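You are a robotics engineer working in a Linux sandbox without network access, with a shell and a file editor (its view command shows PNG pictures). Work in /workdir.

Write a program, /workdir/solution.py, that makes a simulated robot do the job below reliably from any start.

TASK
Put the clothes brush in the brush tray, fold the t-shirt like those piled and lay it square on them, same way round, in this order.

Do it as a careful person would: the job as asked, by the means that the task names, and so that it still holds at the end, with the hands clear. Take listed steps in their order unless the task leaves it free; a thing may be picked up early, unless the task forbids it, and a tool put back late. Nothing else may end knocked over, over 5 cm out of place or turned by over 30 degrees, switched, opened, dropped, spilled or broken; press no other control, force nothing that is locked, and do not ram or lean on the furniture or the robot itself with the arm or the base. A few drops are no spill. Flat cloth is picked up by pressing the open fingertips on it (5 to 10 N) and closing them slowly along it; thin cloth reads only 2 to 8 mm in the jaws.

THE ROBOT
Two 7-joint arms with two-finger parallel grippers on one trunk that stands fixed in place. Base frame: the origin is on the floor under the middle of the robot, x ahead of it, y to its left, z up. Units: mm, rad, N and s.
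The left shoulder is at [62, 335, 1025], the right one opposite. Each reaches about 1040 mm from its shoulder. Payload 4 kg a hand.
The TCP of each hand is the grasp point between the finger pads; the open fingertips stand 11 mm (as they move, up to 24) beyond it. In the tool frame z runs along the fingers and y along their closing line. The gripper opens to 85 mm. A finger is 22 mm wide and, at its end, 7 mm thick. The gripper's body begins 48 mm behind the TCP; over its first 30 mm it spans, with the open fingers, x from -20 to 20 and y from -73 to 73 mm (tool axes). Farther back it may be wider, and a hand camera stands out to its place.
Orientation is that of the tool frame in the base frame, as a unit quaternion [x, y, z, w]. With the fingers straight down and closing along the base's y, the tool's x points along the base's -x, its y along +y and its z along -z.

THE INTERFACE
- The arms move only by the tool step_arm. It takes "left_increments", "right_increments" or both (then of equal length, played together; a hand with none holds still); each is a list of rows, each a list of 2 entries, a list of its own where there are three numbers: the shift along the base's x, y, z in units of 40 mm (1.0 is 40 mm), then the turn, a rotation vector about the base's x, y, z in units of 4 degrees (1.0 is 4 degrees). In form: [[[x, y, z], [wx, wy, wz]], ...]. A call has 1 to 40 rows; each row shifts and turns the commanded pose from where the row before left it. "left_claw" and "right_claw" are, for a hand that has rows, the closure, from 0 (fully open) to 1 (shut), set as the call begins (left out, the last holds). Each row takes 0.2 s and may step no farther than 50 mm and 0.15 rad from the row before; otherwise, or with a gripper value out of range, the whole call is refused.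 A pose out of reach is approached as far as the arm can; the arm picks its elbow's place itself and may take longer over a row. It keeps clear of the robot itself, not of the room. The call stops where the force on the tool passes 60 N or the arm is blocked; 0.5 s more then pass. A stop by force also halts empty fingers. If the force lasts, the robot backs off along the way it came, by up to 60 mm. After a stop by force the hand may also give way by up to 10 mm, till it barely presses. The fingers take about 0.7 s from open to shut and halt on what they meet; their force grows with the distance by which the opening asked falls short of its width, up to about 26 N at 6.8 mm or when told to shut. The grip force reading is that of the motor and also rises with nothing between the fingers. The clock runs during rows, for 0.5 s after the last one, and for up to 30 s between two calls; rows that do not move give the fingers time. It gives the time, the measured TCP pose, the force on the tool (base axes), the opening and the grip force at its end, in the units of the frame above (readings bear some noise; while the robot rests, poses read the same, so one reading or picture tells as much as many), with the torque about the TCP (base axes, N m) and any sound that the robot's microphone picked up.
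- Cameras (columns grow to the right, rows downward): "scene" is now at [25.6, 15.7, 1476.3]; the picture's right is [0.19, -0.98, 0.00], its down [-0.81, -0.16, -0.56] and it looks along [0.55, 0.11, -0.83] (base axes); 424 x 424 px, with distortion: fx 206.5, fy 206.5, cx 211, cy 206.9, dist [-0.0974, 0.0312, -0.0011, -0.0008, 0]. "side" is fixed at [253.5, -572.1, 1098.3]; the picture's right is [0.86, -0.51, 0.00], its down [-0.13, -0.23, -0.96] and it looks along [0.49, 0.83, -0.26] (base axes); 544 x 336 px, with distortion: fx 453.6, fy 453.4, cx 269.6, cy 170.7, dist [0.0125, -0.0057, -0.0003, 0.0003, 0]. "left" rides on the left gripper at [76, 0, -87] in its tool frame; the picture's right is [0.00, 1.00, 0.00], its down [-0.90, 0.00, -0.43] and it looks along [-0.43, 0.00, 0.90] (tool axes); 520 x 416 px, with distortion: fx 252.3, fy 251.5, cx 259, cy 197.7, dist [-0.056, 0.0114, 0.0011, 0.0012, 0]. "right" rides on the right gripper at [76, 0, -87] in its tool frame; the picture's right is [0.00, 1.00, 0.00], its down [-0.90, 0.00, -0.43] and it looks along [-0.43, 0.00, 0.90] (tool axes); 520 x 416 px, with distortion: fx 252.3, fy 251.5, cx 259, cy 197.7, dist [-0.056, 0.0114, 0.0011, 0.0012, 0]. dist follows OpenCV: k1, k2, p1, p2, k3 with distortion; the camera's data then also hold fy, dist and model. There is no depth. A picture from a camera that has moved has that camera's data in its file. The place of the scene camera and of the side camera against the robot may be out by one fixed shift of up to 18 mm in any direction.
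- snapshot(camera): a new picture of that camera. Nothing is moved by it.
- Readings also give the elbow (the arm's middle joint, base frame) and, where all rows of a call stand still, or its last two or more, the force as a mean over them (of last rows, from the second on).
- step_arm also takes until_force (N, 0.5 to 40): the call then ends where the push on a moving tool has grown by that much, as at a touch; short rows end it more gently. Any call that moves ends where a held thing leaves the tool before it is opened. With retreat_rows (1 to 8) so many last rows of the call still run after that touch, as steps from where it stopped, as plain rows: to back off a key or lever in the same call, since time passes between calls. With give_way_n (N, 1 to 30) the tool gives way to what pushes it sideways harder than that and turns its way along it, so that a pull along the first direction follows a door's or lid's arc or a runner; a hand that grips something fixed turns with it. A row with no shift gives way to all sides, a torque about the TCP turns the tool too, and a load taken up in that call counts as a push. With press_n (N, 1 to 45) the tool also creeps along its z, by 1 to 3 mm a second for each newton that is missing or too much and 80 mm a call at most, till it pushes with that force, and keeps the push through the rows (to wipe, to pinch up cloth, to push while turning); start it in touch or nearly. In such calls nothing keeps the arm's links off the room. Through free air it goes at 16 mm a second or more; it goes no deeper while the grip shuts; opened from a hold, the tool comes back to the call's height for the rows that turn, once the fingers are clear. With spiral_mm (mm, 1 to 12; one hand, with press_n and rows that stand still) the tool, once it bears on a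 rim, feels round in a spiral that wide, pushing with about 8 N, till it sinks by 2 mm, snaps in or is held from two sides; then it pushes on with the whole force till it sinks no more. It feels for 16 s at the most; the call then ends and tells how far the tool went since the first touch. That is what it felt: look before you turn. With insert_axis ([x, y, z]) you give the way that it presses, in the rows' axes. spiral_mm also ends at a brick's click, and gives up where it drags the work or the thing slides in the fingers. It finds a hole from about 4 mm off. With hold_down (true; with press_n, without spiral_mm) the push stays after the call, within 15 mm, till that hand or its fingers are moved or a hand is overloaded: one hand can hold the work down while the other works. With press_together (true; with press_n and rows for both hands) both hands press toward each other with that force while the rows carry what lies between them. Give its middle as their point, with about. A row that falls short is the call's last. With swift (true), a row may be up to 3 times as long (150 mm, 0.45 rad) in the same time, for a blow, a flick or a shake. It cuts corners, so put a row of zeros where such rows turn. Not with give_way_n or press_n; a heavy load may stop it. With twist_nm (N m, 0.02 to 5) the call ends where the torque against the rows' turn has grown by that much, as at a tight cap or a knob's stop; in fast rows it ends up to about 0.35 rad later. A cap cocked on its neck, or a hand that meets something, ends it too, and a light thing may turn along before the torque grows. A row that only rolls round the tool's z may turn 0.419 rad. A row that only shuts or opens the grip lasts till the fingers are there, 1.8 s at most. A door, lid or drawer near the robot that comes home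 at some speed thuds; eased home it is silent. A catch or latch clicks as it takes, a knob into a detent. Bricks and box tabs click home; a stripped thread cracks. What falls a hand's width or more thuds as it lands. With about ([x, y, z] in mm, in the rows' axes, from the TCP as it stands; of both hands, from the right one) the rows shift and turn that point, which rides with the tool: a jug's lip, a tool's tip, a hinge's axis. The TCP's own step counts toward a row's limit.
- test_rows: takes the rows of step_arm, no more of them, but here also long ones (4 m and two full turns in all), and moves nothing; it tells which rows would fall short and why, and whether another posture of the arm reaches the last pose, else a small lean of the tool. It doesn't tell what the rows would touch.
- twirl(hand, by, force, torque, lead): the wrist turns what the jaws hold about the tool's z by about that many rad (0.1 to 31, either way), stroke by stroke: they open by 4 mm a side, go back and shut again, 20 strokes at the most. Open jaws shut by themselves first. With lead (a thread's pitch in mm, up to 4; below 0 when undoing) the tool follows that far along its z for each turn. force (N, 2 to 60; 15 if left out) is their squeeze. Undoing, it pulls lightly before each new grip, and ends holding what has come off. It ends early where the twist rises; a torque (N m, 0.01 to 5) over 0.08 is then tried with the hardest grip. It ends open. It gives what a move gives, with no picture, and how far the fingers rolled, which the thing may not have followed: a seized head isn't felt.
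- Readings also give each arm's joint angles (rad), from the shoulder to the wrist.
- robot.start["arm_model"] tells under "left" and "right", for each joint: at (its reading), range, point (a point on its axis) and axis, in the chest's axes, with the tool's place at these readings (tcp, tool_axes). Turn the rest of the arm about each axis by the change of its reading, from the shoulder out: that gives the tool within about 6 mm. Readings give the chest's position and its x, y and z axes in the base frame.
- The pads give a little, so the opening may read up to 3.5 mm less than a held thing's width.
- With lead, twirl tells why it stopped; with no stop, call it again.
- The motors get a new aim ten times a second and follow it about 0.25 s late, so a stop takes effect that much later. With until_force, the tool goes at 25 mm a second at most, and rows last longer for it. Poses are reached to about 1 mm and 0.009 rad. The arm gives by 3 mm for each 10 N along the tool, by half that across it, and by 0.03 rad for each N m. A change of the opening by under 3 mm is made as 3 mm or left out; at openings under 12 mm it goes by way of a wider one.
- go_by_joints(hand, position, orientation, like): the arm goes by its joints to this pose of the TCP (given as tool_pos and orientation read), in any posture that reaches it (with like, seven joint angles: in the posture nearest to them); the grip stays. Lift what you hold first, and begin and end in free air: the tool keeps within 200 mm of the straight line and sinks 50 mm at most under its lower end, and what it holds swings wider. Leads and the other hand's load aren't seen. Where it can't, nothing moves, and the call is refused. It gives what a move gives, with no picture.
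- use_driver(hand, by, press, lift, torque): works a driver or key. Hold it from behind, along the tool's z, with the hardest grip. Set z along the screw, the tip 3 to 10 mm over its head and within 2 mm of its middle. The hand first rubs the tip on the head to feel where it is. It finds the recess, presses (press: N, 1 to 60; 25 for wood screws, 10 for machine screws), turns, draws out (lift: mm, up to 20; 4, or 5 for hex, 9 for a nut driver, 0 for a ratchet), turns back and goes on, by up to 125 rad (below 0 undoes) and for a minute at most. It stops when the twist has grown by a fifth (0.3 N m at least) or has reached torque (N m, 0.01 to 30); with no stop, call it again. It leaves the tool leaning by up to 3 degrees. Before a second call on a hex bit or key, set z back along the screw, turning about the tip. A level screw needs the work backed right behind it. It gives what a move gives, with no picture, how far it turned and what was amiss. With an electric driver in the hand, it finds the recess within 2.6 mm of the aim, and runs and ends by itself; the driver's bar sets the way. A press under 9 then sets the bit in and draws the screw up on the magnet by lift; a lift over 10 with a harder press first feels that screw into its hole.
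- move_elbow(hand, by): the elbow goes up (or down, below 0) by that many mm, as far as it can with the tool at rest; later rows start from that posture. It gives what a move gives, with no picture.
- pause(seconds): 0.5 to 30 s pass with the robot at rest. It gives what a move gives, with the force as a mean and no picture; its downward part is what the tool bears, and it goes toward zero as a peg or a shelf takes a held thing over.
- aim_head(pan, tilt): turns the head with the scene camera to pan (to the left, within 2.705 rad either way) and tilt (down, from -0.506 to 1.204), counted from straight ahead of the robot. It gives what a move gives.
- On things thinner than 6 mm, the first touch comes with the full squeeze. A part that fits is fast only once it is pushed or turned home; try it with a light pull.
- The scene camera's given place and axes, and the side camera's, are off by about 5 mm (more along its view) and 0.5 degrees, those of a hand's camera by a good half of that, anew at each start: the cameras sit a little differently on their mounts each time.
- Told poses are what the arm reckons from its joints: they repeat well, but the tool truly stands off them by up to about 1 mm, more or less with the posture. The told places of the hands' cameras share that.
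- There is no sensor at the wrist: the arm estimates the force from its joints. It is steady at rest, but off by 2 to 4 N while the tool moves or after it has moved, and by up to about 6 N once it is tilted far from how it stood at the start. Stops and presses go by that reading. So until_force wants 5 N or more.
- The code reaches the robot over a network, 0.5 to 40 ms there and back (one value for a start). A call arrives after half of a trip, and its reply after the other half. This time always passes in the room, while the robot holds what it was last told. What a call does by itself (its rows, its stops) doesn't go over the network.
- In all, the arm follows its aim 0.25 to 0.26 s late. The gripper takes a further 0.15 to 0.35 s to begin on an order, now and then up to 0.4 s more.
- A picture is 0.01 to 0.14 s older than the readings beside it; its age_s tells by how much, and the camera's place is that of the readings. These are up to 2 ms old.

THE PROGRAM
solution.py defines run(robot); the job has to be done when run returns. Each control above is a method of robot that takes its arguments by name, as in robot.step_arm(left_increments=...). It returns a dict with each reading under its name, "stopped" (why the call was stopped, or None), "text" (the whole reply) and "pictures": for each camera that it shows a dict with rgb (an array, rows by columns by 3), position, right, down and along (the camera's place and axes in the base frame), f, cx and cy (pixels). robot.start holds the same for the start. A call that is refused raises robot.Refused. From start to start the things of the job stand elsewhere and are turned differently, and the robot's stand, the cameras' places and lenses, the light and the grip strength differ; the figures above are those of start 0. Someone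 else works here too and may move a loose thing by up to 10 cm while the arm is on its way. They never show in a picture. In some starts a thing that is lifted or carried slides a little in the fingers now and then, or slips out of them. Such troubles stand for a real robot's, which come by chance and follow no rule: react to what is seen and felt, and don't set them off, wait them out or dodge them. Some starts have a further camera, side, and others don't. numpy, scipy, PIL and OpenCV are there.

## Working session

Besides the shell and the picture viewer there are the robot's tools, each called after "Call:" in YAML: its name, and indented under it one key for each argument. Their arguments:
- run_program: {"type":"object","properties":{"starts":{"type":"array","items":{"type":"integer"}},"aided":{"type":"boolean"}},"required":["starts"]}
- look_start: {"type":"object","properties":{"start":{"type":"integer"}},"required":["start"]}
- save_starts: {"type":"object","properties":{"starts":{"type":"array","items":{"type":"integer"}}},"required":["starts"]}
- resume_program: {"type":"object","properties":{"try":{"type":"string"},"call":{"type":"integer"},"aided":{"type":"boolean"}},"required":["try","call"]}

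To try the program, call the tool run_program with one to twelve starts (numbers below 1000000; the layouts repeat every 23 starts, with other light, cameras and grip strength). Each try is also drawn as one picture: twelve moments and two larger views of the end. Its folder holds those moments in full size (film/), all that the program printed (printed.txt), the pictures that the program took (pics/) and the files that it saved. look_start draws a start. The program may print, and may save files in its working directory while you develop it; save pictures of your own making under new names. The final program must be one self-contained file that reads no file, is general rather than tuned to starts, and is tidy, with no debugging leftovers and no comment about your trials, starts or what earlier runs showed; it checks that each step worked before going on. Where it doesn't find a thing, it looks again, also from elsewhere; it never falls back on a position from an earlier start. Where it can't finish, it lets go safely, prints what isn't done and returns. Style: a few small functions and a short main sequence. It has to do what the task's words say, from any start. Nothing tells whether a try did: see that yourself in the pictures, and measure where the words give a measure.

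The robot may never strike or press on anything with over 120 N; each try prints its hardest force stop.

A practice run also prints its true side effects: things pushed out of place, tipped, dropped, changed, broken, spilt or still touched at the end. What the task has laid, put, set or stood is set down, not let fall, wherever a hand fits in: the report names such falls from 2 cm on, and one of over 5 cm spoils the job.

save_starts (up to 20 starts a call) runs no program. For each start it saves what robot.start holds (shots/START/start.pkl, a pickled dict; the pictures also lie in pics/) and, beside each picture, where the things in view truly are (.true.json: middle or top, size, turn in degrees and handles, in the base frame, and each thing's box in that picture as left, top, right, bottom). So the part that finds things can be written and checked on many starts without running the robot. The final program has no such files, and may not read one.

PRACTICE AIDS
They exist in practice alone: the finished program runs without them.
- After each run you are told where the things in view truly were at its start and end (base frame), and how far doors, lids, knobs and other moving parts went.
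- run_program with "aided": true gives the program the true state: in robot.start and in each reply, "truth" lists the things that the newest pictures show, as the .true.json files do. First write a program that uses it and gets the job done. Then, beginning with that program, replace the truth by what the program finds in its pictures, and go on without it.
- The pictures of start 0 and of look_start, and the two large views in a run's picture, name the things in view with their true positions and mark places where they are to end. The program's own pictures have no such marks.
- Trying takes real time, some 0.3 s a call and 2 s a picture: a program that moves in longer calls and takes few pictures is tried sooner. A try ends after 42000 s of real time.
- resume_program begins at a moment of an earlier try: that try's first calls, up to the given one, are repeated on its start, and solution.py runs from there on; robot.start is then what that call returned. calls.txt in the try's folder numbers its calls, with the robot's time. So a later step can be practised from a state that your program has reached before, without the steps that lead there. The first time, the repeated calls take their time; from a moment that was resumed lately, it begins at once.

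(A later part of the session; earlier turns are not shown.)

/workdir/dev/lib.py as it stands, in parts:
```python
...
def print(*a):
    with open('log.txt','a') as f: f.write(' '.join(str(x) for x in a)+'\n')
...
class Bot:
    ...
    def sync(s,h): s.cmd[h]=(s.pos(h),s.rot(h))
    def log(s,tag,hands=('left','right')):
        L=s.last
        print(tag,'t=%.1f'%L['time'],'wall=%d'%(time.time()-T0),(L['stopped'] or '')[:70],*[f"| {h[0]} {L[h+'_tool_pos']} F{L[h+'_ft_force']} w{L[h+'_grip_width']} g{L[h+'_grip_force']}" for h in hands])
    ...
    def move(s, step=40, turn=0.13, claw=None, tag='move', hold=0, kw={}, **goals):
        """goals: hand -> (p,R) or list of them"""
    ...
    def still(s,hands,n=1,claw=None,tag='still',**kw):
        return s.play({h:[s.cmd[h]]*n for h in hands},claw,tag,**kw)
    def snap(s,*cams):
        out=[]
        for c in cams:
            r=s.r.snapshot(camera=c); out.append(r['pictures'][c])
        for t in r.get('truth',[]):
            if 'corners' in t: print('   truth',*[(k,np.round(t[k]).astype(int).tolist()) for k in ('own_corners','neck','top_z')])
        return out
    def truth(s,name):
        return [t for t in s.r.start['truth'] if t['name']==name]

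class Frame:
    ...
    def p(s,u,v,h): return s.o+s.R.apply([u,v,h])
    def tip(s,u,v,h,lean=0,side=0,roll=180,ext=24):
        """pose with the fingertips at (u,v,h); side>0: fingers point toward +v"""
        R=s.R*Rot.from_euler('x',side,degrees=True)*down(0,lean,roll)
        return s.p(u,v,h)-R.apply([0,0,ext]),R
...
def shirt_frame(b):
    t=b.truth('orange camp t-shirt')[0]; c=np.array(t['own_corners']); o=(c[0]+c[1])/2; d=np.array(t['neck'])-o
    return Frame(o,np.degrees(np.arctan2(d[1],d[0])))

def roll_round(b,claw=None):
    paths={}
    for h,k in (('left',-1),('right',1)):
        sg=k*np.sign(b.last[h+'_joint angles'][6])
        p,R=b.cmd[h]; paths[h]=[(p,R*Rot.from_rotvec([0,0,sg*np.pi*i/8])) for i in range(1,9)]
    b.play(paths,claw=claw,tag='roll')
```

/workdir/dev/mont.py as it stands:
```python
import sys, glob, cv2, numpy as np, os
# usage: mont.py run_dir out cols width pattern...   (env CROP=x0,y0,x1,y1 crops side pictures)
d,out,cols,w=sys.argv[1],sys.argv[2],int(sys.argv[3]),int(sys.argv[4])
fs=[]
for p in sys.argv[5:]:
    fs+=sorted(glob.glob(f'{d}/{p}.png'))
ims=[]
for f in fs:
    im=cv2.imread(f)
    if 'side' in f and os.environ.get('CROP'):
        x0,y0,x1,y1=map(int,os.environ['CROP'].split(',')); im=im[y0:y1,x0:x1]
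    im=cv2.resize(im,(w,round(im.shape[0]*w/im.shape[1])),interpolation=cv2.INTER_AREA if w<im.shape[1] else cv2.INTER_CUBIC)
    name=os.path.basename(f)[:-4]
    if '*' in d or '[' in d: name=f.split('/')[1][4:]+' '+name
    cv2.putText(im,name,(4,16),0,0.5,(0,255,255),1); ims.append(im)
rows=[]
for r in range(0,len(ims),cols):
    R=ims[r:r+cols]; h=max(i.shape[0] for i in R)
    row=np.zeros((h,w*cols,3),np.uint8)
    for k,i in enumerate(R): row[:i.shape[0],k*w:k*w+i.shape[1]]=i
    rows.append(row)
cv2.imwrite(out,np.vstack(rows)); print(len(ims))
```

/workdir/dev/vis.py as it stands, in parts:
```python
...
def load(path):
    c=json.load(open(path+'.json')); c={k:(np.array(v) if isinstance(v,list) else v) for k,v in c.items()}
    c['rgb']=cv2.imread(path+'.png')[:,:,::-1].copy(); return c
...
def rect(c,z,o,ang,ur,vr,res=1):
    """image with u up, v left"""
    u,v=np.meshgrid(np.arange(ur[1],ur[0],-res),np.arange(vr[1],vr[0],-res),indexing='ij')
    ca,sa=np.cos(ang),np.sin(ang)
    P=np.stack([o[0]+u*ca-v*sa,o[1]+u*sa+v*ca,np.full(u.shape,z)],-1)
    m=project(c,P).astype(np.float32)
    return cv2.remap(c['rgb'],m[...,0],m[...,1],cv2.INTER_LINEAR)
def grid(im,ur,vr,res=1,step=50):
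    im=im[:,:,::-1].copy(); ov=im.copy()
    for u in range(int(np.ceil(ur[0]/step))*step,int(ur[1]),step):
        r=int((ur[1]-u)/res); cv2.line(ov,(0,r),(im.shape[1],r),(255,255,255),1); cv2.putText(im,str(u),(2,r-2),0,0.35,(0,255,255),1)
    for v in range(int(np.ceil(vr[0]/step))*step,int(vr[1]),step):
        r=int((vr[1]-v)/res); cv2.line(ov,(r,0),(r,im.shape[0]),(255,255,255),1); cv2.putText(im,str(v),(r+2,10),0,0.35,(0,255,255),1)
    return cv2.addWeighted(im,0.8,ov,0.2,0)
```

View /workdir/pics/a.png

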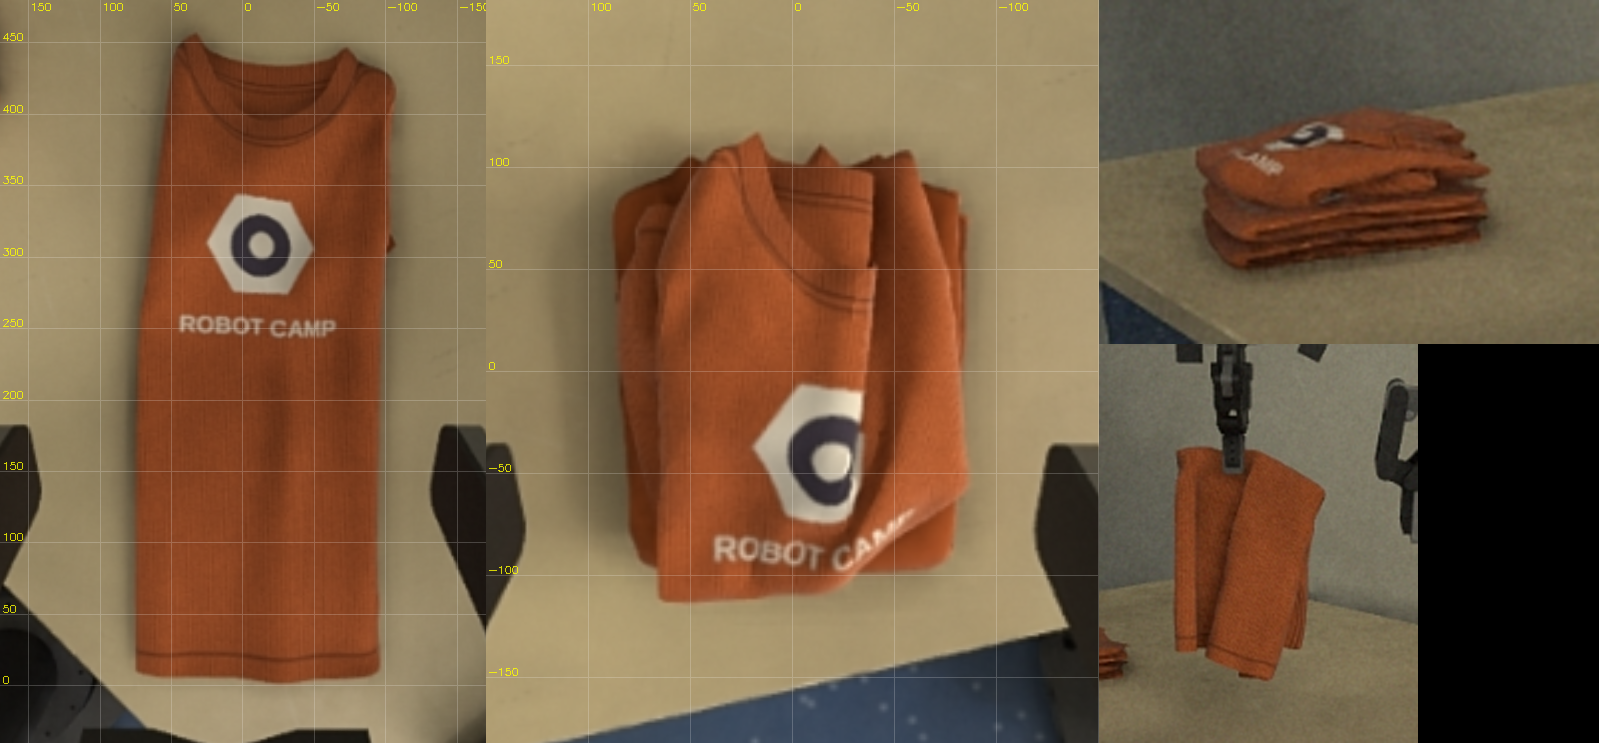

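```bash
cd /workdir; cat >> dev/lib.py <<'EOF'

def project(c,P):
    d=np.asarray(P,float)-c['position']; z=d@c['along']; x=d@c['right']/z; y=d@c['down']/z
    k1,k2,p1,p2,k3=c['dist']; r=x*x+y*y; g=1+k1*r+k2*r*r+k3*r**3
    u=c['f']*(x*g+2*p1*x*y+p2*(r+2*x*x))+c['cx']; v=c['fy']*(y*g+p1*(r+2*y*y)+2*p2*x*y)+c['cy']
    bad=(z<1)|(r>3)
    return np.stack([np.where(bad,-1e3,u),np.where(bad,-1e3,v)],-1)
def topview(c,F,h,ur,vr):
    u,v=np.meshgrid(np.arange(*ur),np.arange(*vr),indexing='ij')
    P=F.o+F.R.apply(np.stack([u,v,np.full(u.shape,h)],-1).reshape(-1,3))
    m=project(c,P).astype(np.float32).reshape(*u.shape,2)
    return cv2.remap(c['rgb'],m[...,0],m[...,1],cv2.INTER_LINEAR)
def measure_strip(c,S):
    im=topview(c,S,6,(-80,530),(-170,170)).astype(float)
    m=((im[...,1]<0.66*im[...,0])&(im[...,0]>40)).astype(np.uint8)
    cs=cv2.findContours(m,cv2.RETR_EXTERNAL,cv2.CHAIN_APPROX_NONE)[0]; k=max(cs,key=cv2.contourArea)
    m=cv2.drawContours(np.zeros_like(m),[k],-1,1,-1)
    rows=np.flatnonzero(m.sum(1)>5); hem=np.flatnonzero(m.sum(1)>80)[0]; top=rows[-1]
    E={u:(np.flatnonzero(m[hem+u])[-1]-170,np.flatnonzero(m[hem+u])[0]-170) for u in (20,80,150,220,280,340,390)}
    print('strip hem',hem-80,'len',top-hem,'edges',{u:(int(a),int(b),int(a-b)) for u,(a,b) in E.items()})
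    us=np.array(list(E)); mid=np.array([sum(e)/2 for e in E.values()]); k=np.polyfit(us[:5],mid[:5],1)
    return Frame(S.p(hem-80,k[1],0),S.yaw+np.degrees(k[0]))
SH={'left':np.array([62,335,1025.]),'right':np.array([62,-335,1025.])}
def stretch(h,pose): return np.linalg.norm(pose[0]-pose[1].apply([0,0,309.5])-SH[h])
EOF
cat > dev/reach.py <<'EOF'
exec(open('dev/lib.py').read()); del print
import json,glob
def frames(i):
    T={}
    for f in glob.glob(f'shots/{i}/pics/*.true.json'):
        for x in json.load(open(f))['things']:
            if 'centre' in x: T[x['name']]=x
    s=T['orange camp t-shirt']; c=np.array(s['own_corners'])[:,:2]; o=(c[0]+c[1])/2; d=np.array(s['neck'][:2])-o
    return Frame(o,np.degrees(np.arctan2(d[1],d[0])))
def strip_frame(F,rot=45,uc=190,vc=0):
    c=F.p(uc,vc,0); return Frame(Frame(c,F.yaw+rot).p(-223,0,0),F.yaw+rot)
if __name__=='__main__':
  for rot,uc,LL,LR,sd in ((45,195,42,20,-25),(45,195,48,20,-25),(60,170,45,20,-25)):
    R=[]
    for i in range(23):
        F=frames(i); S=strip_frame(F,rot,uc)
        R.append([stretch('left',F.tip(388,-92,5,LL)),stretch('right',F.tip(35,-92,5,LR)),stretch('left',S.tip(388,-70,350,LL)),stretch('left',S.tip(388,-70,350,LL,sd)),stretch('right',S.tip(35,-70,350,LR,sd)),stretch('right',S.tip(35,97,185,LR)),stretch('left',S.tip(388,-30,90,LL)),stretch('left',S.tip(388,-72,12,LL)),stretch('left',S.tip(388,-110,40,LL)),stretch('left',S.tip(223,0,0,0)),stretch('left',S.tip(223,0,230,0))])
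    R=np.array(R); print(rot,LL,R.max(0).round(),R.argmax(0))
EOF
python3 dev/reach.py; python3 -c "
import pickle
print({i:pickle.load(open(f'/workdir/shots/{i}/start.pkl','rb'))['pictures']['scene']['f'] for i in range(23)})"
```

```text
45 42 [697. 662. 793. 695. 712. 654. 693. 731. 768. 691. 744.] [11 10 11 14 10 10 11 11 11 14 14]
45 48 [678. 662. 778. 686. 712. 654. 685. 727. 762. 691. 744.] [11 10 11 11 10 10 11 11 11 14 14]
60 45 [687. 662. 785. 684. 700. 629. 686. 728. 765. 667. 721.] [11 10 11 11 10 10 11 11 11 14 14]
{0: 206.5, 1: 182.0, 2: 190.5, 3: 223.4, 4: 227.8, 5: 195.1, 6: 205.0, 7: 207.4, 8: 213.2, 9: 229.2, 10: 191.9, 11: 184.6, 12: 241.4, 13: 224.3, 14: 180.6, 15: 219.0, 16: 182.0, 17: 177.2, 18: 220.3, 19: 246.2, 20: 227.6, 21: 207.1, 22: 204.8}
```

```bash
cd /workdir; sed -i 's/for rot,uc,LL,LR,sd in .*/for rot,uc,LL,LR,sd in ((65,150,44,20,-22),(70,135,44,20,-22),(75,120,44,20,-22)):/; s/S.tip(388,-110,40,LL))/S.tip(388,-110,40,LL,-10))/' dev/reach.py; python3 dev/reach.py
cat > dev/e4.py <<'EOF'
def brush(b):
    t=b.truth('clothes brush')[0]; B=Frame(t['centre'],t['yaw'])
    t=[t for t in b.truth('brush tray') if 'top' in t][0]; T=Frame(t['top'],t['yaw'])
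    b.move(right=[B.tip(0,0,90,15)],claw=1-62/85,step=48)
    b.move(right=[B.tip(0,0,11,15)],step=30)
    b.still(['right'],1,claw=1)
    b.move(right=[B.tip(0,0,80,15),T.tip(0,0,80,15),T.tip(0,0,25,15)],step=35)
    b.move(right=[T.tip(0,0,10,15)],step=5,kw=dict(until_force=5))
    b.still(['right'],1,claw=1-50/85)
    b.move(right=[T.tip(0,0,200,15)],step=40)
def pile_frame(b,F):
    b.move(left=F.tip(120,330,280,15),step=48)
    T=b.r.snapshot(camera='left')['truth']
    t=max([t for t in T if t['name'].startswith('folded')],key=lambda t:t['centre'][2]); return Frame(t['centre'],t['yaw']+90)
def strip_frame(F,rot=67,uc=150,vc=0):
    c=F.p(uc,vc,0); return Frame(Frame(c,F.yaw+rot).p(-223,0,0),F.yaw+rot)
def blend(A,B,k):
    return Frame(A.o+(B.o-A.o)*k,A.yaw+(B.yaw-A.yaw)*k)
def sides(b,F,S,C,dL,dR,bulge,W=42,LL=44,LR=20,UL=388,UR=35):
    def pose(G,v,h,st=3,sd=0,k=0):
        return G.tip(UL+st,v-k*dL,h+k*dL+3,LL,sd),G.tip(UR,v-k*dR,h+k*dR,LR,sd)
    def path(pts,**k):
        P=[pose(*p) for p in pts]
        return b.move(left=[p[0] for p in P],right=[p[1] for p in P],**k)
    path([(F,-C,150,0),(F,-C,40,0)],step=48,claw=1-W/85)
    path([(F,-C,5,0)],step=20)
    b.still(['left','right'],2,claw=1,press_n=7,tag='shut')
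    path([(F,-C,60,0)],step=30); b.sync('left'); b.sync('right')
    path([(blend(F,S,k),-C,60+290*k,3,-22*k) for k in np.arange(1,9)/8],step=48)
    T=3*C-345
    path([(S,T+5,330,3,-20),(S,C+10,2*C-17,3,0,1)],step=30)
    b.snap('side')
    path([(S,20-bulge,C+bulge,3,0,0.6),(S,-C+22,12)],step=25)
    b.snap('side','left','right')
    b.still(['left','right'],1,claw=0.7)
    b.snap('left','right')
    path([(S,-C-5,20,3,-5),(S,-C-20,120,3,-15)],step=30)
    b.move(left=S.tip(223,0,260,25),right=S.tip(-100,-200,250,15),step=48,claw=0)
def run(robot):
    b=Bot(robot); F=shirt_frame(b); S=strip_frame(F)
    k={206.5:0,182.0:1,190.5:2,223.4:3,227.8:4,195.1:5}[robot.start['pictures']['scene']['f']]
    C,dL,dR,bulge,W2,over=[(92,30,14,0,85,0),(87,30,14,0,85,0),(92,20,5,20,85,0),(87,20,5,20,85,60),(92,30,14,20,85,60),(87,30,14,10,60,0)][k]; print('variant',k,C,dL,dR,bulge,W2,over)
    roll_round(b); P=pile_frame(b,F); print('pile',P.o,P.yaw); brush(b); sides(b,F,S,C,dL,dR,bulge)
    print('S',S.o,S.yaw)
    S=measure_strip(b.snap('left','side')[0],S)
    G=Frame(S.p(220,0,0),S.yaw-90); ext={42:22.6,60:19,85:11}[W2]; top=W2/2
    b.move(left=[G.tip(0,0,100),G.tip(0,0,30)],step=48,claw=1-W2/85)
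    b.move(left=G.tip(0,0,8,ext=ext),step=15)
    b.still(['left'],2,claw=1,press_n=7,tag='shut2')
    b.snap('side','left')
    b.move(left=G.tip(0,0,60),step=25); b.sync('left')
    b.move(left=G.tip(0,0,260),step=25)
    b.snap('side','left','right')
    Q=Frame(P.o,P.yaw-90)
    b.move(left=Q.tip(0,120+over,270-top,0,10),step=30)
    b.snap('side','left')
    b.move(left=[Q.tip(0,110+over,255-top-over*0.7,0,15),Q.tip(0,20,160-top-over*0.7,0,35),Q.tip(0,-115+top,60,0,55)],step=22)
    b.snap('side','left')
    b.still(['left'],1,claw=0.65)
    b.move(left=[Q.tip(0,-140,85,0,55),P.tip(0,0,280,25)],step=40)
    b.still(['left'],1,claw=0)
    b.snap('side','left')
EOF
cat dev/lib.py dev/e4.py > solution.py
```

```text
65 44 [690. 662. 775. 687. 703. 618. 675. 716. 711. 648. 704.] [11 10 11 11 10 10 11 11 11 14 14]
70 44 [690. 662. 768. 680. 703. 614. 667. 708. 703. 634. 691.] [11 10 11 11 10 10 11 11 11 14 14]
75 44 [690. 662. 760. 675. 705. 612. 659. 699. 695. 619. 677.] [11 10 11 11 10 10 11 11 11 14 14]
```

Call:
run_program:
  starts: [0,1,2,3,4,5]
  aided: true

```text
start 0: the program crashed; ended at 45 s after 26 calls; force stops 0; side effects: none; picture: runs/007_start0/film.png
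truly, at the start (base frame, mm): clothes brush middle [692.0, 77.0, 754.0], turned 13.0 degrees; brush tray top [717.0, -78.0, 744.0], turned 9.0 degrees; orange camp t-shirt middle [704.0, 292.0, 742.0], its own corners (two of the hem, then the upper outer ends) [[441.0, 403.0, 742.0], [515.0, 78.0, 742.0], [872.0, 71.0, 743.0], [760.0, 563.0, 743.0]], the middle of its top edge [901.0, 337.0, 742.0], 100% lying open; folded camp t-shirt middle [538.0, 631.0, 771.0], turned -90.0 degrees; folded camp t-shirt middle [537.0, 620.0, 750.0], turned -92.0 degrees; brush tray middle [717.0, -78.0, 754.0], turned 9.0 degrees
truly, at the end (base frame, mm): clothes brush middle [717.0, -78.0, 758.0], turned 9.0 degrees; brush tray top [717.0, -78.0, 744.0], turned 9.0 degrees; orange camp t-shirt middle [626.0, 285.0, 747.0], its own corners (two of the hem, then the upper outer ends) [[593.0, 66.0, 742.0], [612.0, 55.0, 742.0], [634.0, 400.0, 744.0], [706.0, 374.0, 741.0]], the middle of its top edge [656.0, 481.0, 742.0], 52% lying open; brush tray middle [717.0, -78.0, 754.0], turned 9.0 degrees
Traceback (most recent call last):
  File "solution.py", line 159, in run
    roll_round(b); P=pile_frame(b,F); print('pile',P.o,P.yaw); brush(b); sides(b,F,S,C,dL,dR,bulge)
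                                                                         ~~~~~^^^^^^^^^^^^^^^^^^^^^
  File "solution.py", line 154, in sides
    b.move(left=S.tip(223,0,260,25),right=S.tip(-100,-200,250,15),step=48,claw=0)
    ~~~~~~^^^^^^^^^^^^^^^^^^^^^^^^^^^^^^^^^^^^^^^^^^^^^^^^^^^^^^^^^^^^^^^^^^^^^^^
  File "solution.py", line 61, in move
    return s.play(paths,claw,tag,**kw)
           ~~~~~~^^^^^^^^^^^^^^^^^^^^^
  File "solution.py", line 44, in play
    print(s.last['text']); raise RuntimeError('short '+h+' '+tag)
                           ^^^^^^^^^^^^^^^^^^^^^^^^^^^^^^^^^^^^^^
RuntimeError: short right move

start 1: the program ran to its end; ended at 74 s after 49 calls; force stops 0; side effects: none; picture: runs/007_start1/film.png
truly, at the start (base frame, mm): clothes brush middle [637.0, -26.0, 754.0], turned -10.0 degrees; brush tray top [696.0, -207.0, 744.0], turned 29.0 degrees; orange camp t-shirt middle [745.0, 199.0, 742.0], its own corners (two of the hem, then the upper outer ends) [[502.0, 349.0, 742.0], [526.0, 16.0, 742.0], [877.0, -45.0, 743.0], [842.0, 458.0, 743.0]], the middle of its top edge [947.0, 213.0, 742.0], 100% lying open; brush tray middle [696.0, -207.0, 754.0], turned 29.0 degrees
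truly, at the end (base frame, mm): clothes brush middle [696.0, -207.0, 758.0], turned 29.0 degrees; brush tray top [696.0, -207.0, 744.0], turned 29.0 degrees; orange camp t-shirt middle [582.0, 610.0, 800.0], its own corners (two of the hem, then the upper outer ends) [[695.0, 623.0, 794.0], [652.0, 557.0, 787.0], [599.0, 645.0, 804.0], [617.0, 580.0, 800.0]], the middle of its top edge [684.0, 607.0, 798.0], 23% lying open; brush tray middle [696.0, -207.0, 754.0], turned 29.0 degrees; folded camp t-shirt middle [612.0, 612.0, 771.0], turned -86.0 degrees; folded camp t-shirt middle [611.0, 602.0, 750.0], turned -89.0 degrees

start 2: the program crashed; ended at 69 s after 39 calls; force stops 0; side effects: camp tee is still touched; picture: runs/007_start2/film.png
truly, at the start (base frame, mm): clothes brush middle [629.0, 30.0, 754.0], turned 20.0 degrees; brush tray top [631.0, -128.0, 744.0], turned 6.0 degrees; orange camp t-shirt middle [751.0, 259.0, 742.0], its own corners (two of the hem, then the upper outer ends) [[512.0, 416.0, 742.0], [527.0, 83.0, 742.0], [876.0, 12.0, 743.0], [854.0, 517.0, 743.0]], the middle of its top edge [953.0, 268.0, 742.0], 100% lying open; brush tray middle [631.0, -128.0, 754.0], turned 6.0 degrees; folded camp t-shirt middle [645.0, 635.0, 771.0], turned -73.0 degrees; folded camp t-shirt middle [648.0, 633.0, 750.0], turned -76.0 degrees
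truly, at the end (base frame, mm): clothes brush middle [630.0, -128.0, 758.0], turned 6.0 degrees; brush tray top [631.0, -128.0, 744.0], turned 6.0 degrees; orange camp t-shirt middle [741.0, 575.0, 897.0], its own corners (two of the hem, then the upper outer ends) [[719.0, 555.0, 768.0], [759.0, 535.0, 760.0], [736.0, 626.0, 866.0], [765.0, 521.0, 898.0]], the middle of its top edge [774.0, 596.0, 807.0], 11% lying open; folded camp t-shirt middle [645.0, 635.0, 771.0], turned -73.0 degrees; folded camp t-shirt middle [648.0, 633.0, 750.0], turned -76.0 degrees; brush tray middle [631.0, -128.0, 754.0], turned 6.0 degrees
Traceback (most recent call last):
  File "solution.py", line 171, in run
    b.move(left=Q.tip(0,120+over,270-top,0,10),step=30)
    ~~~~~~^^^^^^^^^^^^^^^^^^^^^^^^^^^^^^^^^^^^^^^^^^^^^
  File "solution.py", line 61, in move
    return s.play(paths,claw,tag,**kw)
           ~~~~~~^^^^^^^^^^^^^^^^^^^^^
  File "solution.py", line 44, in play
    print(s.last['text']); raise RuntimeError('short '+h+' '+tag)
                           ^^^^^^^^^^^^^^^^^^^^^^^^^^^^^^^^^^^^^^
RuntimeError: short left move

start 3: the program crashed; ended at 48 s after 26 calls; force stops 0; side effects: none; picture: runs/007_start3/film.png
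truly, at the start (base frame, mm): clothes brush middle [636.0, -42.0, 754.0], turned 30.0 degrees; brush tray top [724.0, -218.0, 744.0], turned 23.0 degrees; orange camp t-shirt middle [757.0, 196.0, 742.0], its own corners (two of the hem, then the upper outer ends) [[501.0, 323.0, 742.0], [554.0, -5.0, 742.0], [910.0, -35.0, 743.0], [830.0, 463.0, 743.0]], the middle of its top edge [957.0, 228.0, 742.0], 100% lying open; brush tray middle [724.0, -218.0, 754.0], turned 23.0 degrees
truly, at the end (base frame, mm): clothes brush middle [725.0, -217.0, 758.0], turned 23.0 degrees; brush tray top [724.0, -218.0, 744.0], turned 23.0 degrees; orange camp t-shirt middle [687.0, 196.0, 747.0], its own corners (two of the hem, then the upper outer ends) [[621.0, -17.0, 742.0], [654.0, -31.0, 742.0], [666.0, 318.0, 746.0], [773.0, 284.0, 741.0]], the middle of its top edge [740.0, 385.0, 742.0], 52% lying open; brush tray middle [724.0, -218.0, 754.0], turned 23.0 degrees
Traceback (most recent call last):
  File "solution.py", line 159, in run
    roll_round(b); P=pile_frame(b,F); print('pile',P.o,P.yaw); brush(b); sides(b,F,S,C,dL,dR,bulge)
                                                                         ~~~~~^^^^^^^^^^^^^^^^^^^^^
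  File "solution.py", line 154, in sides
    b.move(left=S.tip(223,0,260,25),right=S.tip(-100,-200,250,15),step=48,claw=0)
    ~~~~~~^^^^^^^^^^^^^^^^^^^^^^^^^^^^^^^^^^^^^^^^^^^^^^^^^^^^^^^^^^^^^^^^^^^^^^^
  File "solution.py", line 61, in move
    return s.play(paths,claw,tag,**kw)
           ~~~~~~^^^^^^^^^^^^^^^^^^^^^
  File "solution.py", line 44, in play
    print(s.last['text']); raise RuntimeError('short '+h+' '+tag)
                           ^^^^^^^^^^^^^^^^^^^^^^^^^^^^^^^^^^^^^^
RuntimeError: short right move

start 4: the program crashed; ended at 44 s after 26 calls; force stops 0; side effects: none; picture: runs/007_start4/film.png
truly, at the start (base frame, mm): clothes brush middle [651.0, -50.0, 754.0], turned -3.0 degrees; brush tray top [688.0, -160.0, 744.0], turned 19.0 degrees; orange camp t-shirt middle [730.0, 200.0, 742.0], its own corners (two of the hem, then the upper outer ends) [[471.0, 318.0, 742.0], [535.0, -9.0, 742.0], [892.0, -26.0, 743.0], [794.0, 469.0, 743.0]], the middle of its top edge [929.0, 239.0, 742.0], 100% lying open; brush tray middle [688.0, -160.0, 754.0], turned 19.0 degrees; folded camp t-shirt middle [627.0, 575.0, 771.0], turned -77.0 degrees; folded camp t-shirt middle [627.0, 566.0, 750.0], turned -80.0 degrees
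truly, at the end (base frame, mm): clothes brush middle [688.0, -160.0, 758.0], turned 19.0 degrees; brush tray top [688.0, -160.0, 744.0], turned 19.0 degrees; orange camp t-shirt middle [667.0, 195.0, 748.0], its own corners (two of the hem, then the upper outer ends) [[604.0, -17.0, 742.0], [680.0, -36.0, 742.0], [690.0, 298.0, 744.0], [733.0, 282.0, 741.0]], the middle of its top edge [714.0, 386.0, 742.0], 53% lying open; brush tray middle [688.0, -160.0, 754.0], turned 19.0 degrees
Traceback (most recent call last):
  File "solution.py", line 159, in run
    roll_round(b); P=pile_frame(b,F); print('pile',P.o,P.yaw); brush(b); sides(b,F,S,C,dL,dR,bulge)
                                                                         ~~~~~^^^^^^^^^^^^^^^^^^^^^
  File "solution.py", line 154, in sides
    b.move(left=S.tip(223,0,260,25),right=S.tip(-100,-200,250,15),step=48,claw=0)
    ~~~~~~^^^^^^^^^^^^^^^^^^^^^^^^^^^^^^^^^^^^^^^^^^^^^^^^^^^^^^^^^^^^^^^^^^^^^^^
  File "solution.py", line 61, in move
    return s.play(paths,claw,tag,**kw)
           ~~~~~~^^^^^^^^^^^^^^^^^^^^^
  File "solution.py", line 44, in play
    print(s.last['text']); raise RuntimeError('short '+h+' '+tag)
                           ^^^^^^^^^^^^^^^^^^^^^^^^^^^^^^^^^^^^^^
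RuntimeError: short right move

start 5: the program crashed; ended at 12 s after 7 calls; force stops 0; side effects: clothes brush was let fall 3 cm into its place; picture: runs/007_start5/film.png
truly, at the start (base frame, mm): clothes brush middle [650.0, -92.0, 754.0], turned -6.0 degrees; brush tray top [682.0, -252.0, 744.0], turned -4.0 degrees; orange camp t-shirt middle [744.0, 159.0, 742.0], its own corners (two of the hem, then the upper outer ends) [[491.0, 291.0, 742.0], [539.0, -39.0, 742.0], [894.0, -75.0, 743.0], [822.0, 425.0, 743.0]], the middle of its top edge [945.0, 187.0, 742.0], 100% lying open; brush tray middle [682.0, -252.0, 754.0], turned -4.0 degrees
truly, at the end (base frame, mm): clothes brush middle [647.0, -96.0, 754.0], turned -13.0 degrees; brush tray top [682.0, -252.0, 744.0], turned -4.0 degrees; orange camp t-shirt middle [744.0, 159.0, 742.0], its own corners (two of the hem, then the upper outer ends) [[491.0, 291.0, 742.0], [539.0, -39.0, 742.0], [894.0, -75.0, 743.0], [822.0, 425.0, 743.0]], the middle of its top edge [945.0, 187.0, 742.0], 100% lying open; brush tray middle [682.0, -252.0, 754.0], turned -4.0 degrees; folded camp t-shirt middle [656.0, 536.0, 771.0], turned -79.0 degrees; folded camp t-shirt middle [657.0, 528.0, 750.0], turned -82.0 degrees
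Traceback (most recent call last):
  File "solution.py", line 159, in run
    roll_round(b); P=pile_frame(b,F); print('pile',P.o,P.yaw); brush(b); sides(b,F,S,C,dL,dR,bulge)
                                                               ~~~~~^^^
  File "solution.py", line 123, in brush
    b.move(right=[B.tip(0,0,80,15),T.tip(0,0,80,15),T.tip(0,0,25,15)],step=35)
    ~~~~~~^^^^^^^^^^^^^^^^^^^^^^^^^^^^^^^^^^^^^^^^^^^^^^^^^^^^^^^^^^^^^^^^^^^^
  File "solution.py", line 61, in move
    return s.play(paths,claw,tag,**kw)
           ~~~~~~^^^^^^^^^^^^^^^^^^^^^
  File "solution.py", line 44, in play
    print(s.last['text']); raise RuntimeError('short '+h+' '+tag)
                           ^^^^^^^^^^^^^^^^^^^^^^^^^^^^^^^^^^^^^^
RuntimeError: short right move
```

```bash
cd /workdir; for d in $(ls -d runs/* | tail -6); do echo $d; grep -h 'variant\|strip\|shut\|reach' $d/log.txt | cut -c1-220; grep wall $d/log.txt | tail -1 | cut -c1-40; done
```

```text
runs/007_start0
variant 0 92 30 14 0 85 0
shut t=29.8 wall=250  | l [868.4, 234.9, 767.0] F[-0.2, 0.3, 9.9] w4.8 g6.0 | r [527.0, 158.0, 768.2] F[0.0, 1.3, 7.3] w4.0 g5.1
right hand out of reach, approached as far as the arm can: row 6 (row 6: joint 4 at its end (1 is at the shoulder); short by 35.0 mm and 0.052 rad)
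move t=45.4 wall=505  | l [622.9, 264.4,
runs/007_start1
variant 1 87 30 14 0 85 0
shut t=31.1 wall=227  | l [899.9, 120.6, 766.7] F[-3.3, 0.4, 6.5] w3.2 g43.2 | r [549.3, 97.9, 768.4] F[1.1, -0.1, 7.0] w3.5 g8.2
strip hem 12 len 433 edges {20: (74, -93, 167), 80: (77, -90, 167), 150: (80, -85, 165), 220: (80, -83, 163), 280: (79, -81, 160), 340: (79, -82, 161), 390: (78, -79, 157)}
shut2 t=56.9 wall=629  | l [669.7, 199.9, 769.2] F[2.9, 1.1, 6.9] w6.5 g23.7
still t=73.9 wall=961  | l [602.8, 611.5
runs/007_start2
variant 2 92 20 5 20 85 0
shut t=33.7 wall=260  | l [903.5, 174.3, 766.5] F[-0.4, 0.2, 9.2] w3.1 g27.1 | r [553.7, 160.5, 766.7] F[1.5, 1.8, 6.3] w3.9 g9.1
strip hem 0 len 437 edges {20: (86, -103, 189), 80: (81, -102, 183), 150: (81, -96, 177), 220: (80, -93, 173), 280: (80, -90, 170), 340: (80, -89, 169), 390: (74, -86, 160)}
shut2 t=61.0 wall=671  | l [677.8, 251.7, 769.2] F[1.7, 2.1, 6.7] w4.4 g26.6
left hand out of reach, approached as far as the arm can: row 13 (row 13: joint 4 at its end (1 is at the shoulder); short by 29.0 mm and 0.07 rad)
move t=68.9 wall=835  | l [737.6, 585.1,
runs/007_start3
variant 3 87 20 5 20 85 60
shut t=31.3 wall=252  | l [912.8, 132.5, 766.5] F[-2.8, -0.5, 6.8] w4.0 g33.9 | r [569.7, 79.3, 767.6] F[-1.7, -1.3, 6.5] w4.0 g9.3
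right hand out of reach, approached as far as the arm can: row 5 (row 5: joint 4 at its end (1 is at the shoulder); short by 40.0 mm and 0.052 rad)
move t=48.2 wall=557  | l [673.0, 172.8,
runs/007_start4
variant 4 92 30 14 20 85 60
shut t=28.3 wall=220  | l [892.8, 136.1, 766.8] F[-1.4, -0.9, 8.1] w4.9 g4.7 | r [550.2, 69.1, 768.2] F[-0.2, -1.4, 7.9] w3.8 g6.7
right hand out of reach, approached as far as the arm can: row 6 (row 6: joint 4 at its end (1 is at the shoulder); short by 31.0 mm and 0.052 rad)
move t=44.3 wall=488  | l [648.8, 173.1,
runs/007_start5
variant 5 87 30 14 10 60 0
move t=11.7 wall=20 stopped in row 4 (ri
```

```bash
cd /workdir; cut -c1-260 runs/007_start5/log.txt | grep -v '^left\|^right\|^chest\|^head' | tail -7; ls runs/007_start1/pics | grep png | tr '\n' ' '; CROP=0,0,420,300 python3 dev/mont.py 'runs/007_start[12]/pics' pics/a.png 5 320 '03[5-9]_side' '0[4-9]*_side' '03[5-9]_left' '0[4-9]*_left' '0[4-9]*_right'
```

```text
pile [656. 536. 740.] 11.0
move t=7.6 wall=12  | r [644.2, -91.5, 852.4] F[-3.3, 1.4, -1.2] w62.3 g0.0
move t=8.7 wall=15  | r [644.6, -92.5, 773.6] F[-0.9, 2.0, -0.4] w62.3 g0.0
still t=10.5 wall=18  | r [644.3, -92.0, 773.7] F[-1.1, 0.4, -0.4] w40.0 g21.6
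move t=11.7 wall=20 stopped in row 4 (right hand): the held thing left the tool; the comma | r [654.1, -139.8, 843.5] F[-2.9, 1.0, 0.5] w8.4 g2.1
time: 11.7
stopped in row 4 (right hand): the held thing left the tool; the commanded pose is now the measured one
000_left.png 000_right.png 000_scene.png 000_side.png 004_left.png 022_side.png 024_side.png 025_left.png 026_right.png 028_left.png 029_right.png 033_left.png 034_side.png 040_side.png 041_left.png 044_side.png 045_left.png 046_right.png 049_side.png 050_left.png 052_side.png 053_left.png 058_side.png 060_left.png 17
```

View /workdir/pics/a.png

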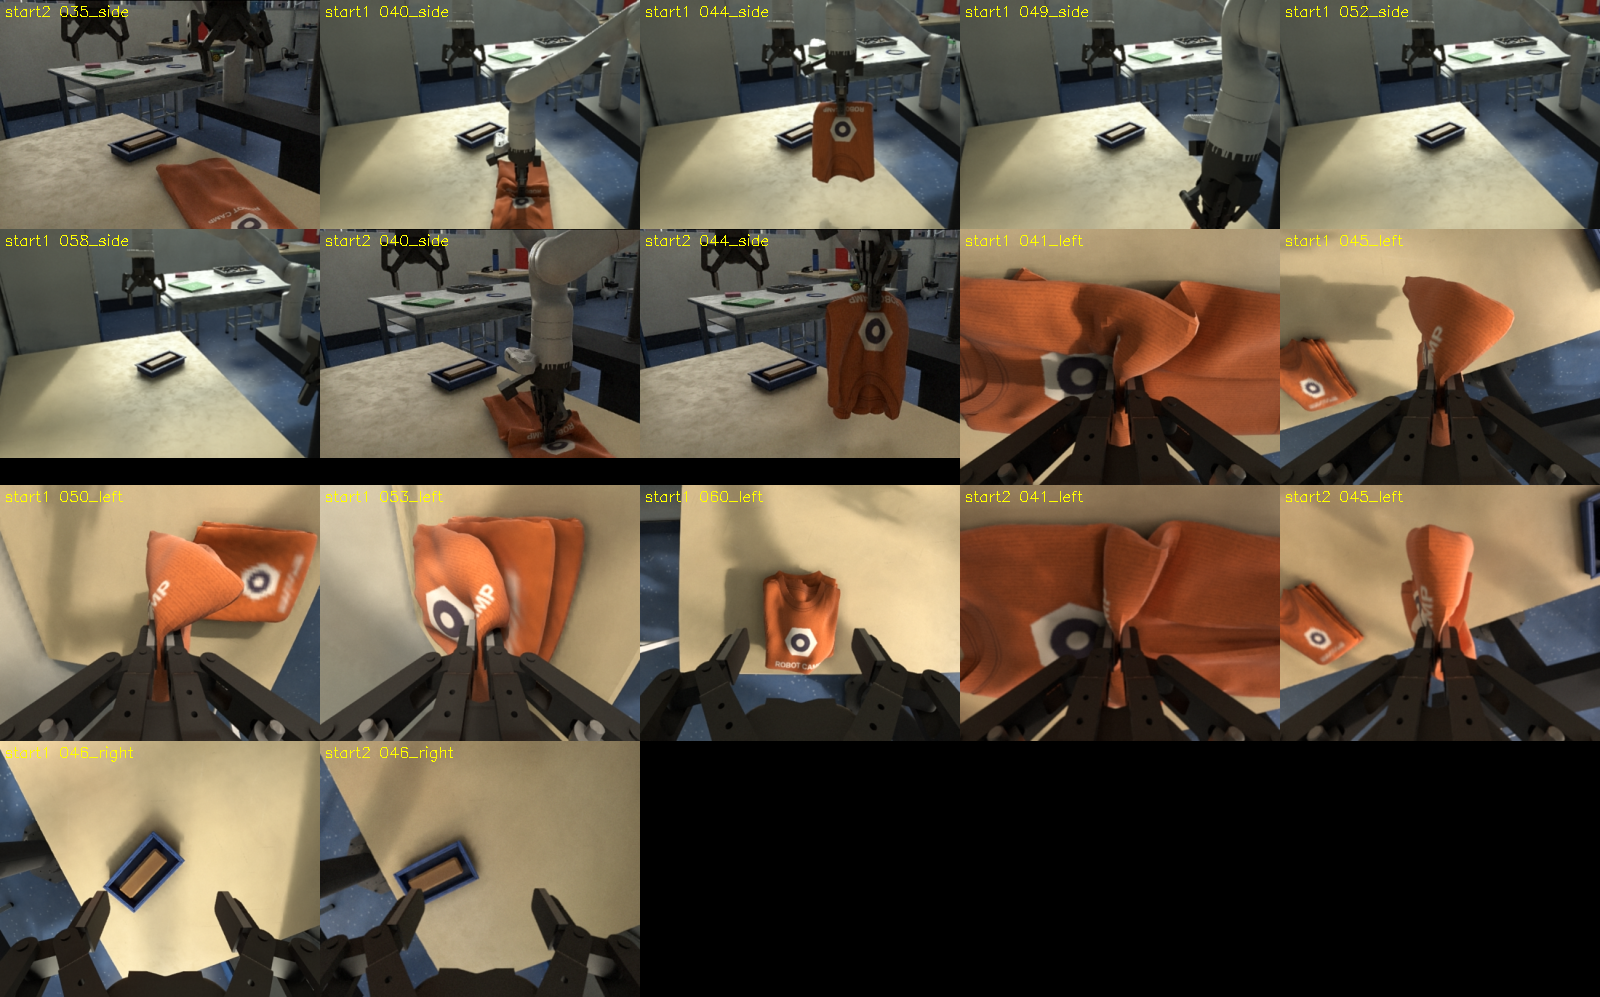

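```bash
cd /workdir; python3 - <<'EOF'
import sys; sys.path.insert(0,'dev')
from vis import *
import re
def S(d):
    l=[x for x in open(d+'/log.txt') if x.startswith('S ')][0]; v=list(map(float,re.findall(r'-?\d+\.?\d*',l))); return v[:2],np.radians(v[3])
ims=[]
for d,p in (('runs/007_start1','033_left'),('runs/007_start2','034_left')):
    o,a=S(d); ims.append(grid(rect(load(d+'/pics/'+p),747,o,a,(-40,480),(-130,130),0.8),(-40,480),(-130,130),0.8))
B=grid(rect(load('runs/007_start1/pics/060_left'),800,(612,612),np.radians(4),(-163,162),(-130,130),0.5),(-163,162),(-130,130),0.5)
C=cv2.resize(cv2.imread('runs/007_start1/pics/044_side.png')[110:250,190:350],(371,325),interpolation=cv2.INTER_CUBIC)
D=cv2.resize(cv2.imread('runs/007_start2/pics/044_side.png')[70:260,215:432],(371,325),interpolation=cv2.INTER_CUBIC)
cv2.imwrite('pics/a.png',np.hstack(ims+[B,np.vstack([C,D])]))
EOF
python3 dev/mont.py 'runs/007_start[034]/pics' pics/b.png 6 265 '02[4-9]_left' '03*_left' '02[4-9]_right' '03*_right'; grep -h truth runs/007_start1/log.txt | uniq | cut -c24-140
```

```text
12
, [[587, -3, 742], [534, 13, 851], [660, 335, 780], [770, 279, 741]]) ('neck', [663, 419, 857]) ('top_z', 939)
, [[594, -8, 742], [637, -24, 741], [681, 323, 745], [777, 282, 741]]) ('neck', [736, 392, 742]) ('top_z', 768)
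, [[595, -8, 742], [638, -22, 741], [676, 322, 745], [774, 286, 741]]) ('neck', [729, 393, 742]) ('top_z', 766)
, [[598, -9, 742], [639, -22, 742], [677, 322, 745], [775, 284, 741]]) ('neck', [732, 392, 742]) ('top_z', 766)
, [[616, 27, 742], [644, 17, 741], [668, 286, 745], [767, 252, 741]]) ('neck', [724, 358, 742]) ('top_z', 783)
, [[654, 213, 814], [690, 173, 811], [636, 227, 917], [710, 174, 884]]) ('neck', [674, 221, 829]) ('top_z', 1033)
, [[747, 632, 781], [730, 573, 783], [748, 661, 886], [725, 572, 852]]) ('neck', [767, 622, 798]) ('top_z', 1001)
, [[713, 629, 789], [673, 558, 788], [620, 651, 809], [639, 584, 801]]) ('neck', [705, 610, 803]) ('top_z', 828)
, [[695, 623, 794], [652, 557, 787], [599, 645, 804], [617, 580, 800]]) ('neck', [684, 607, 798]) ('top_z', 828)
```

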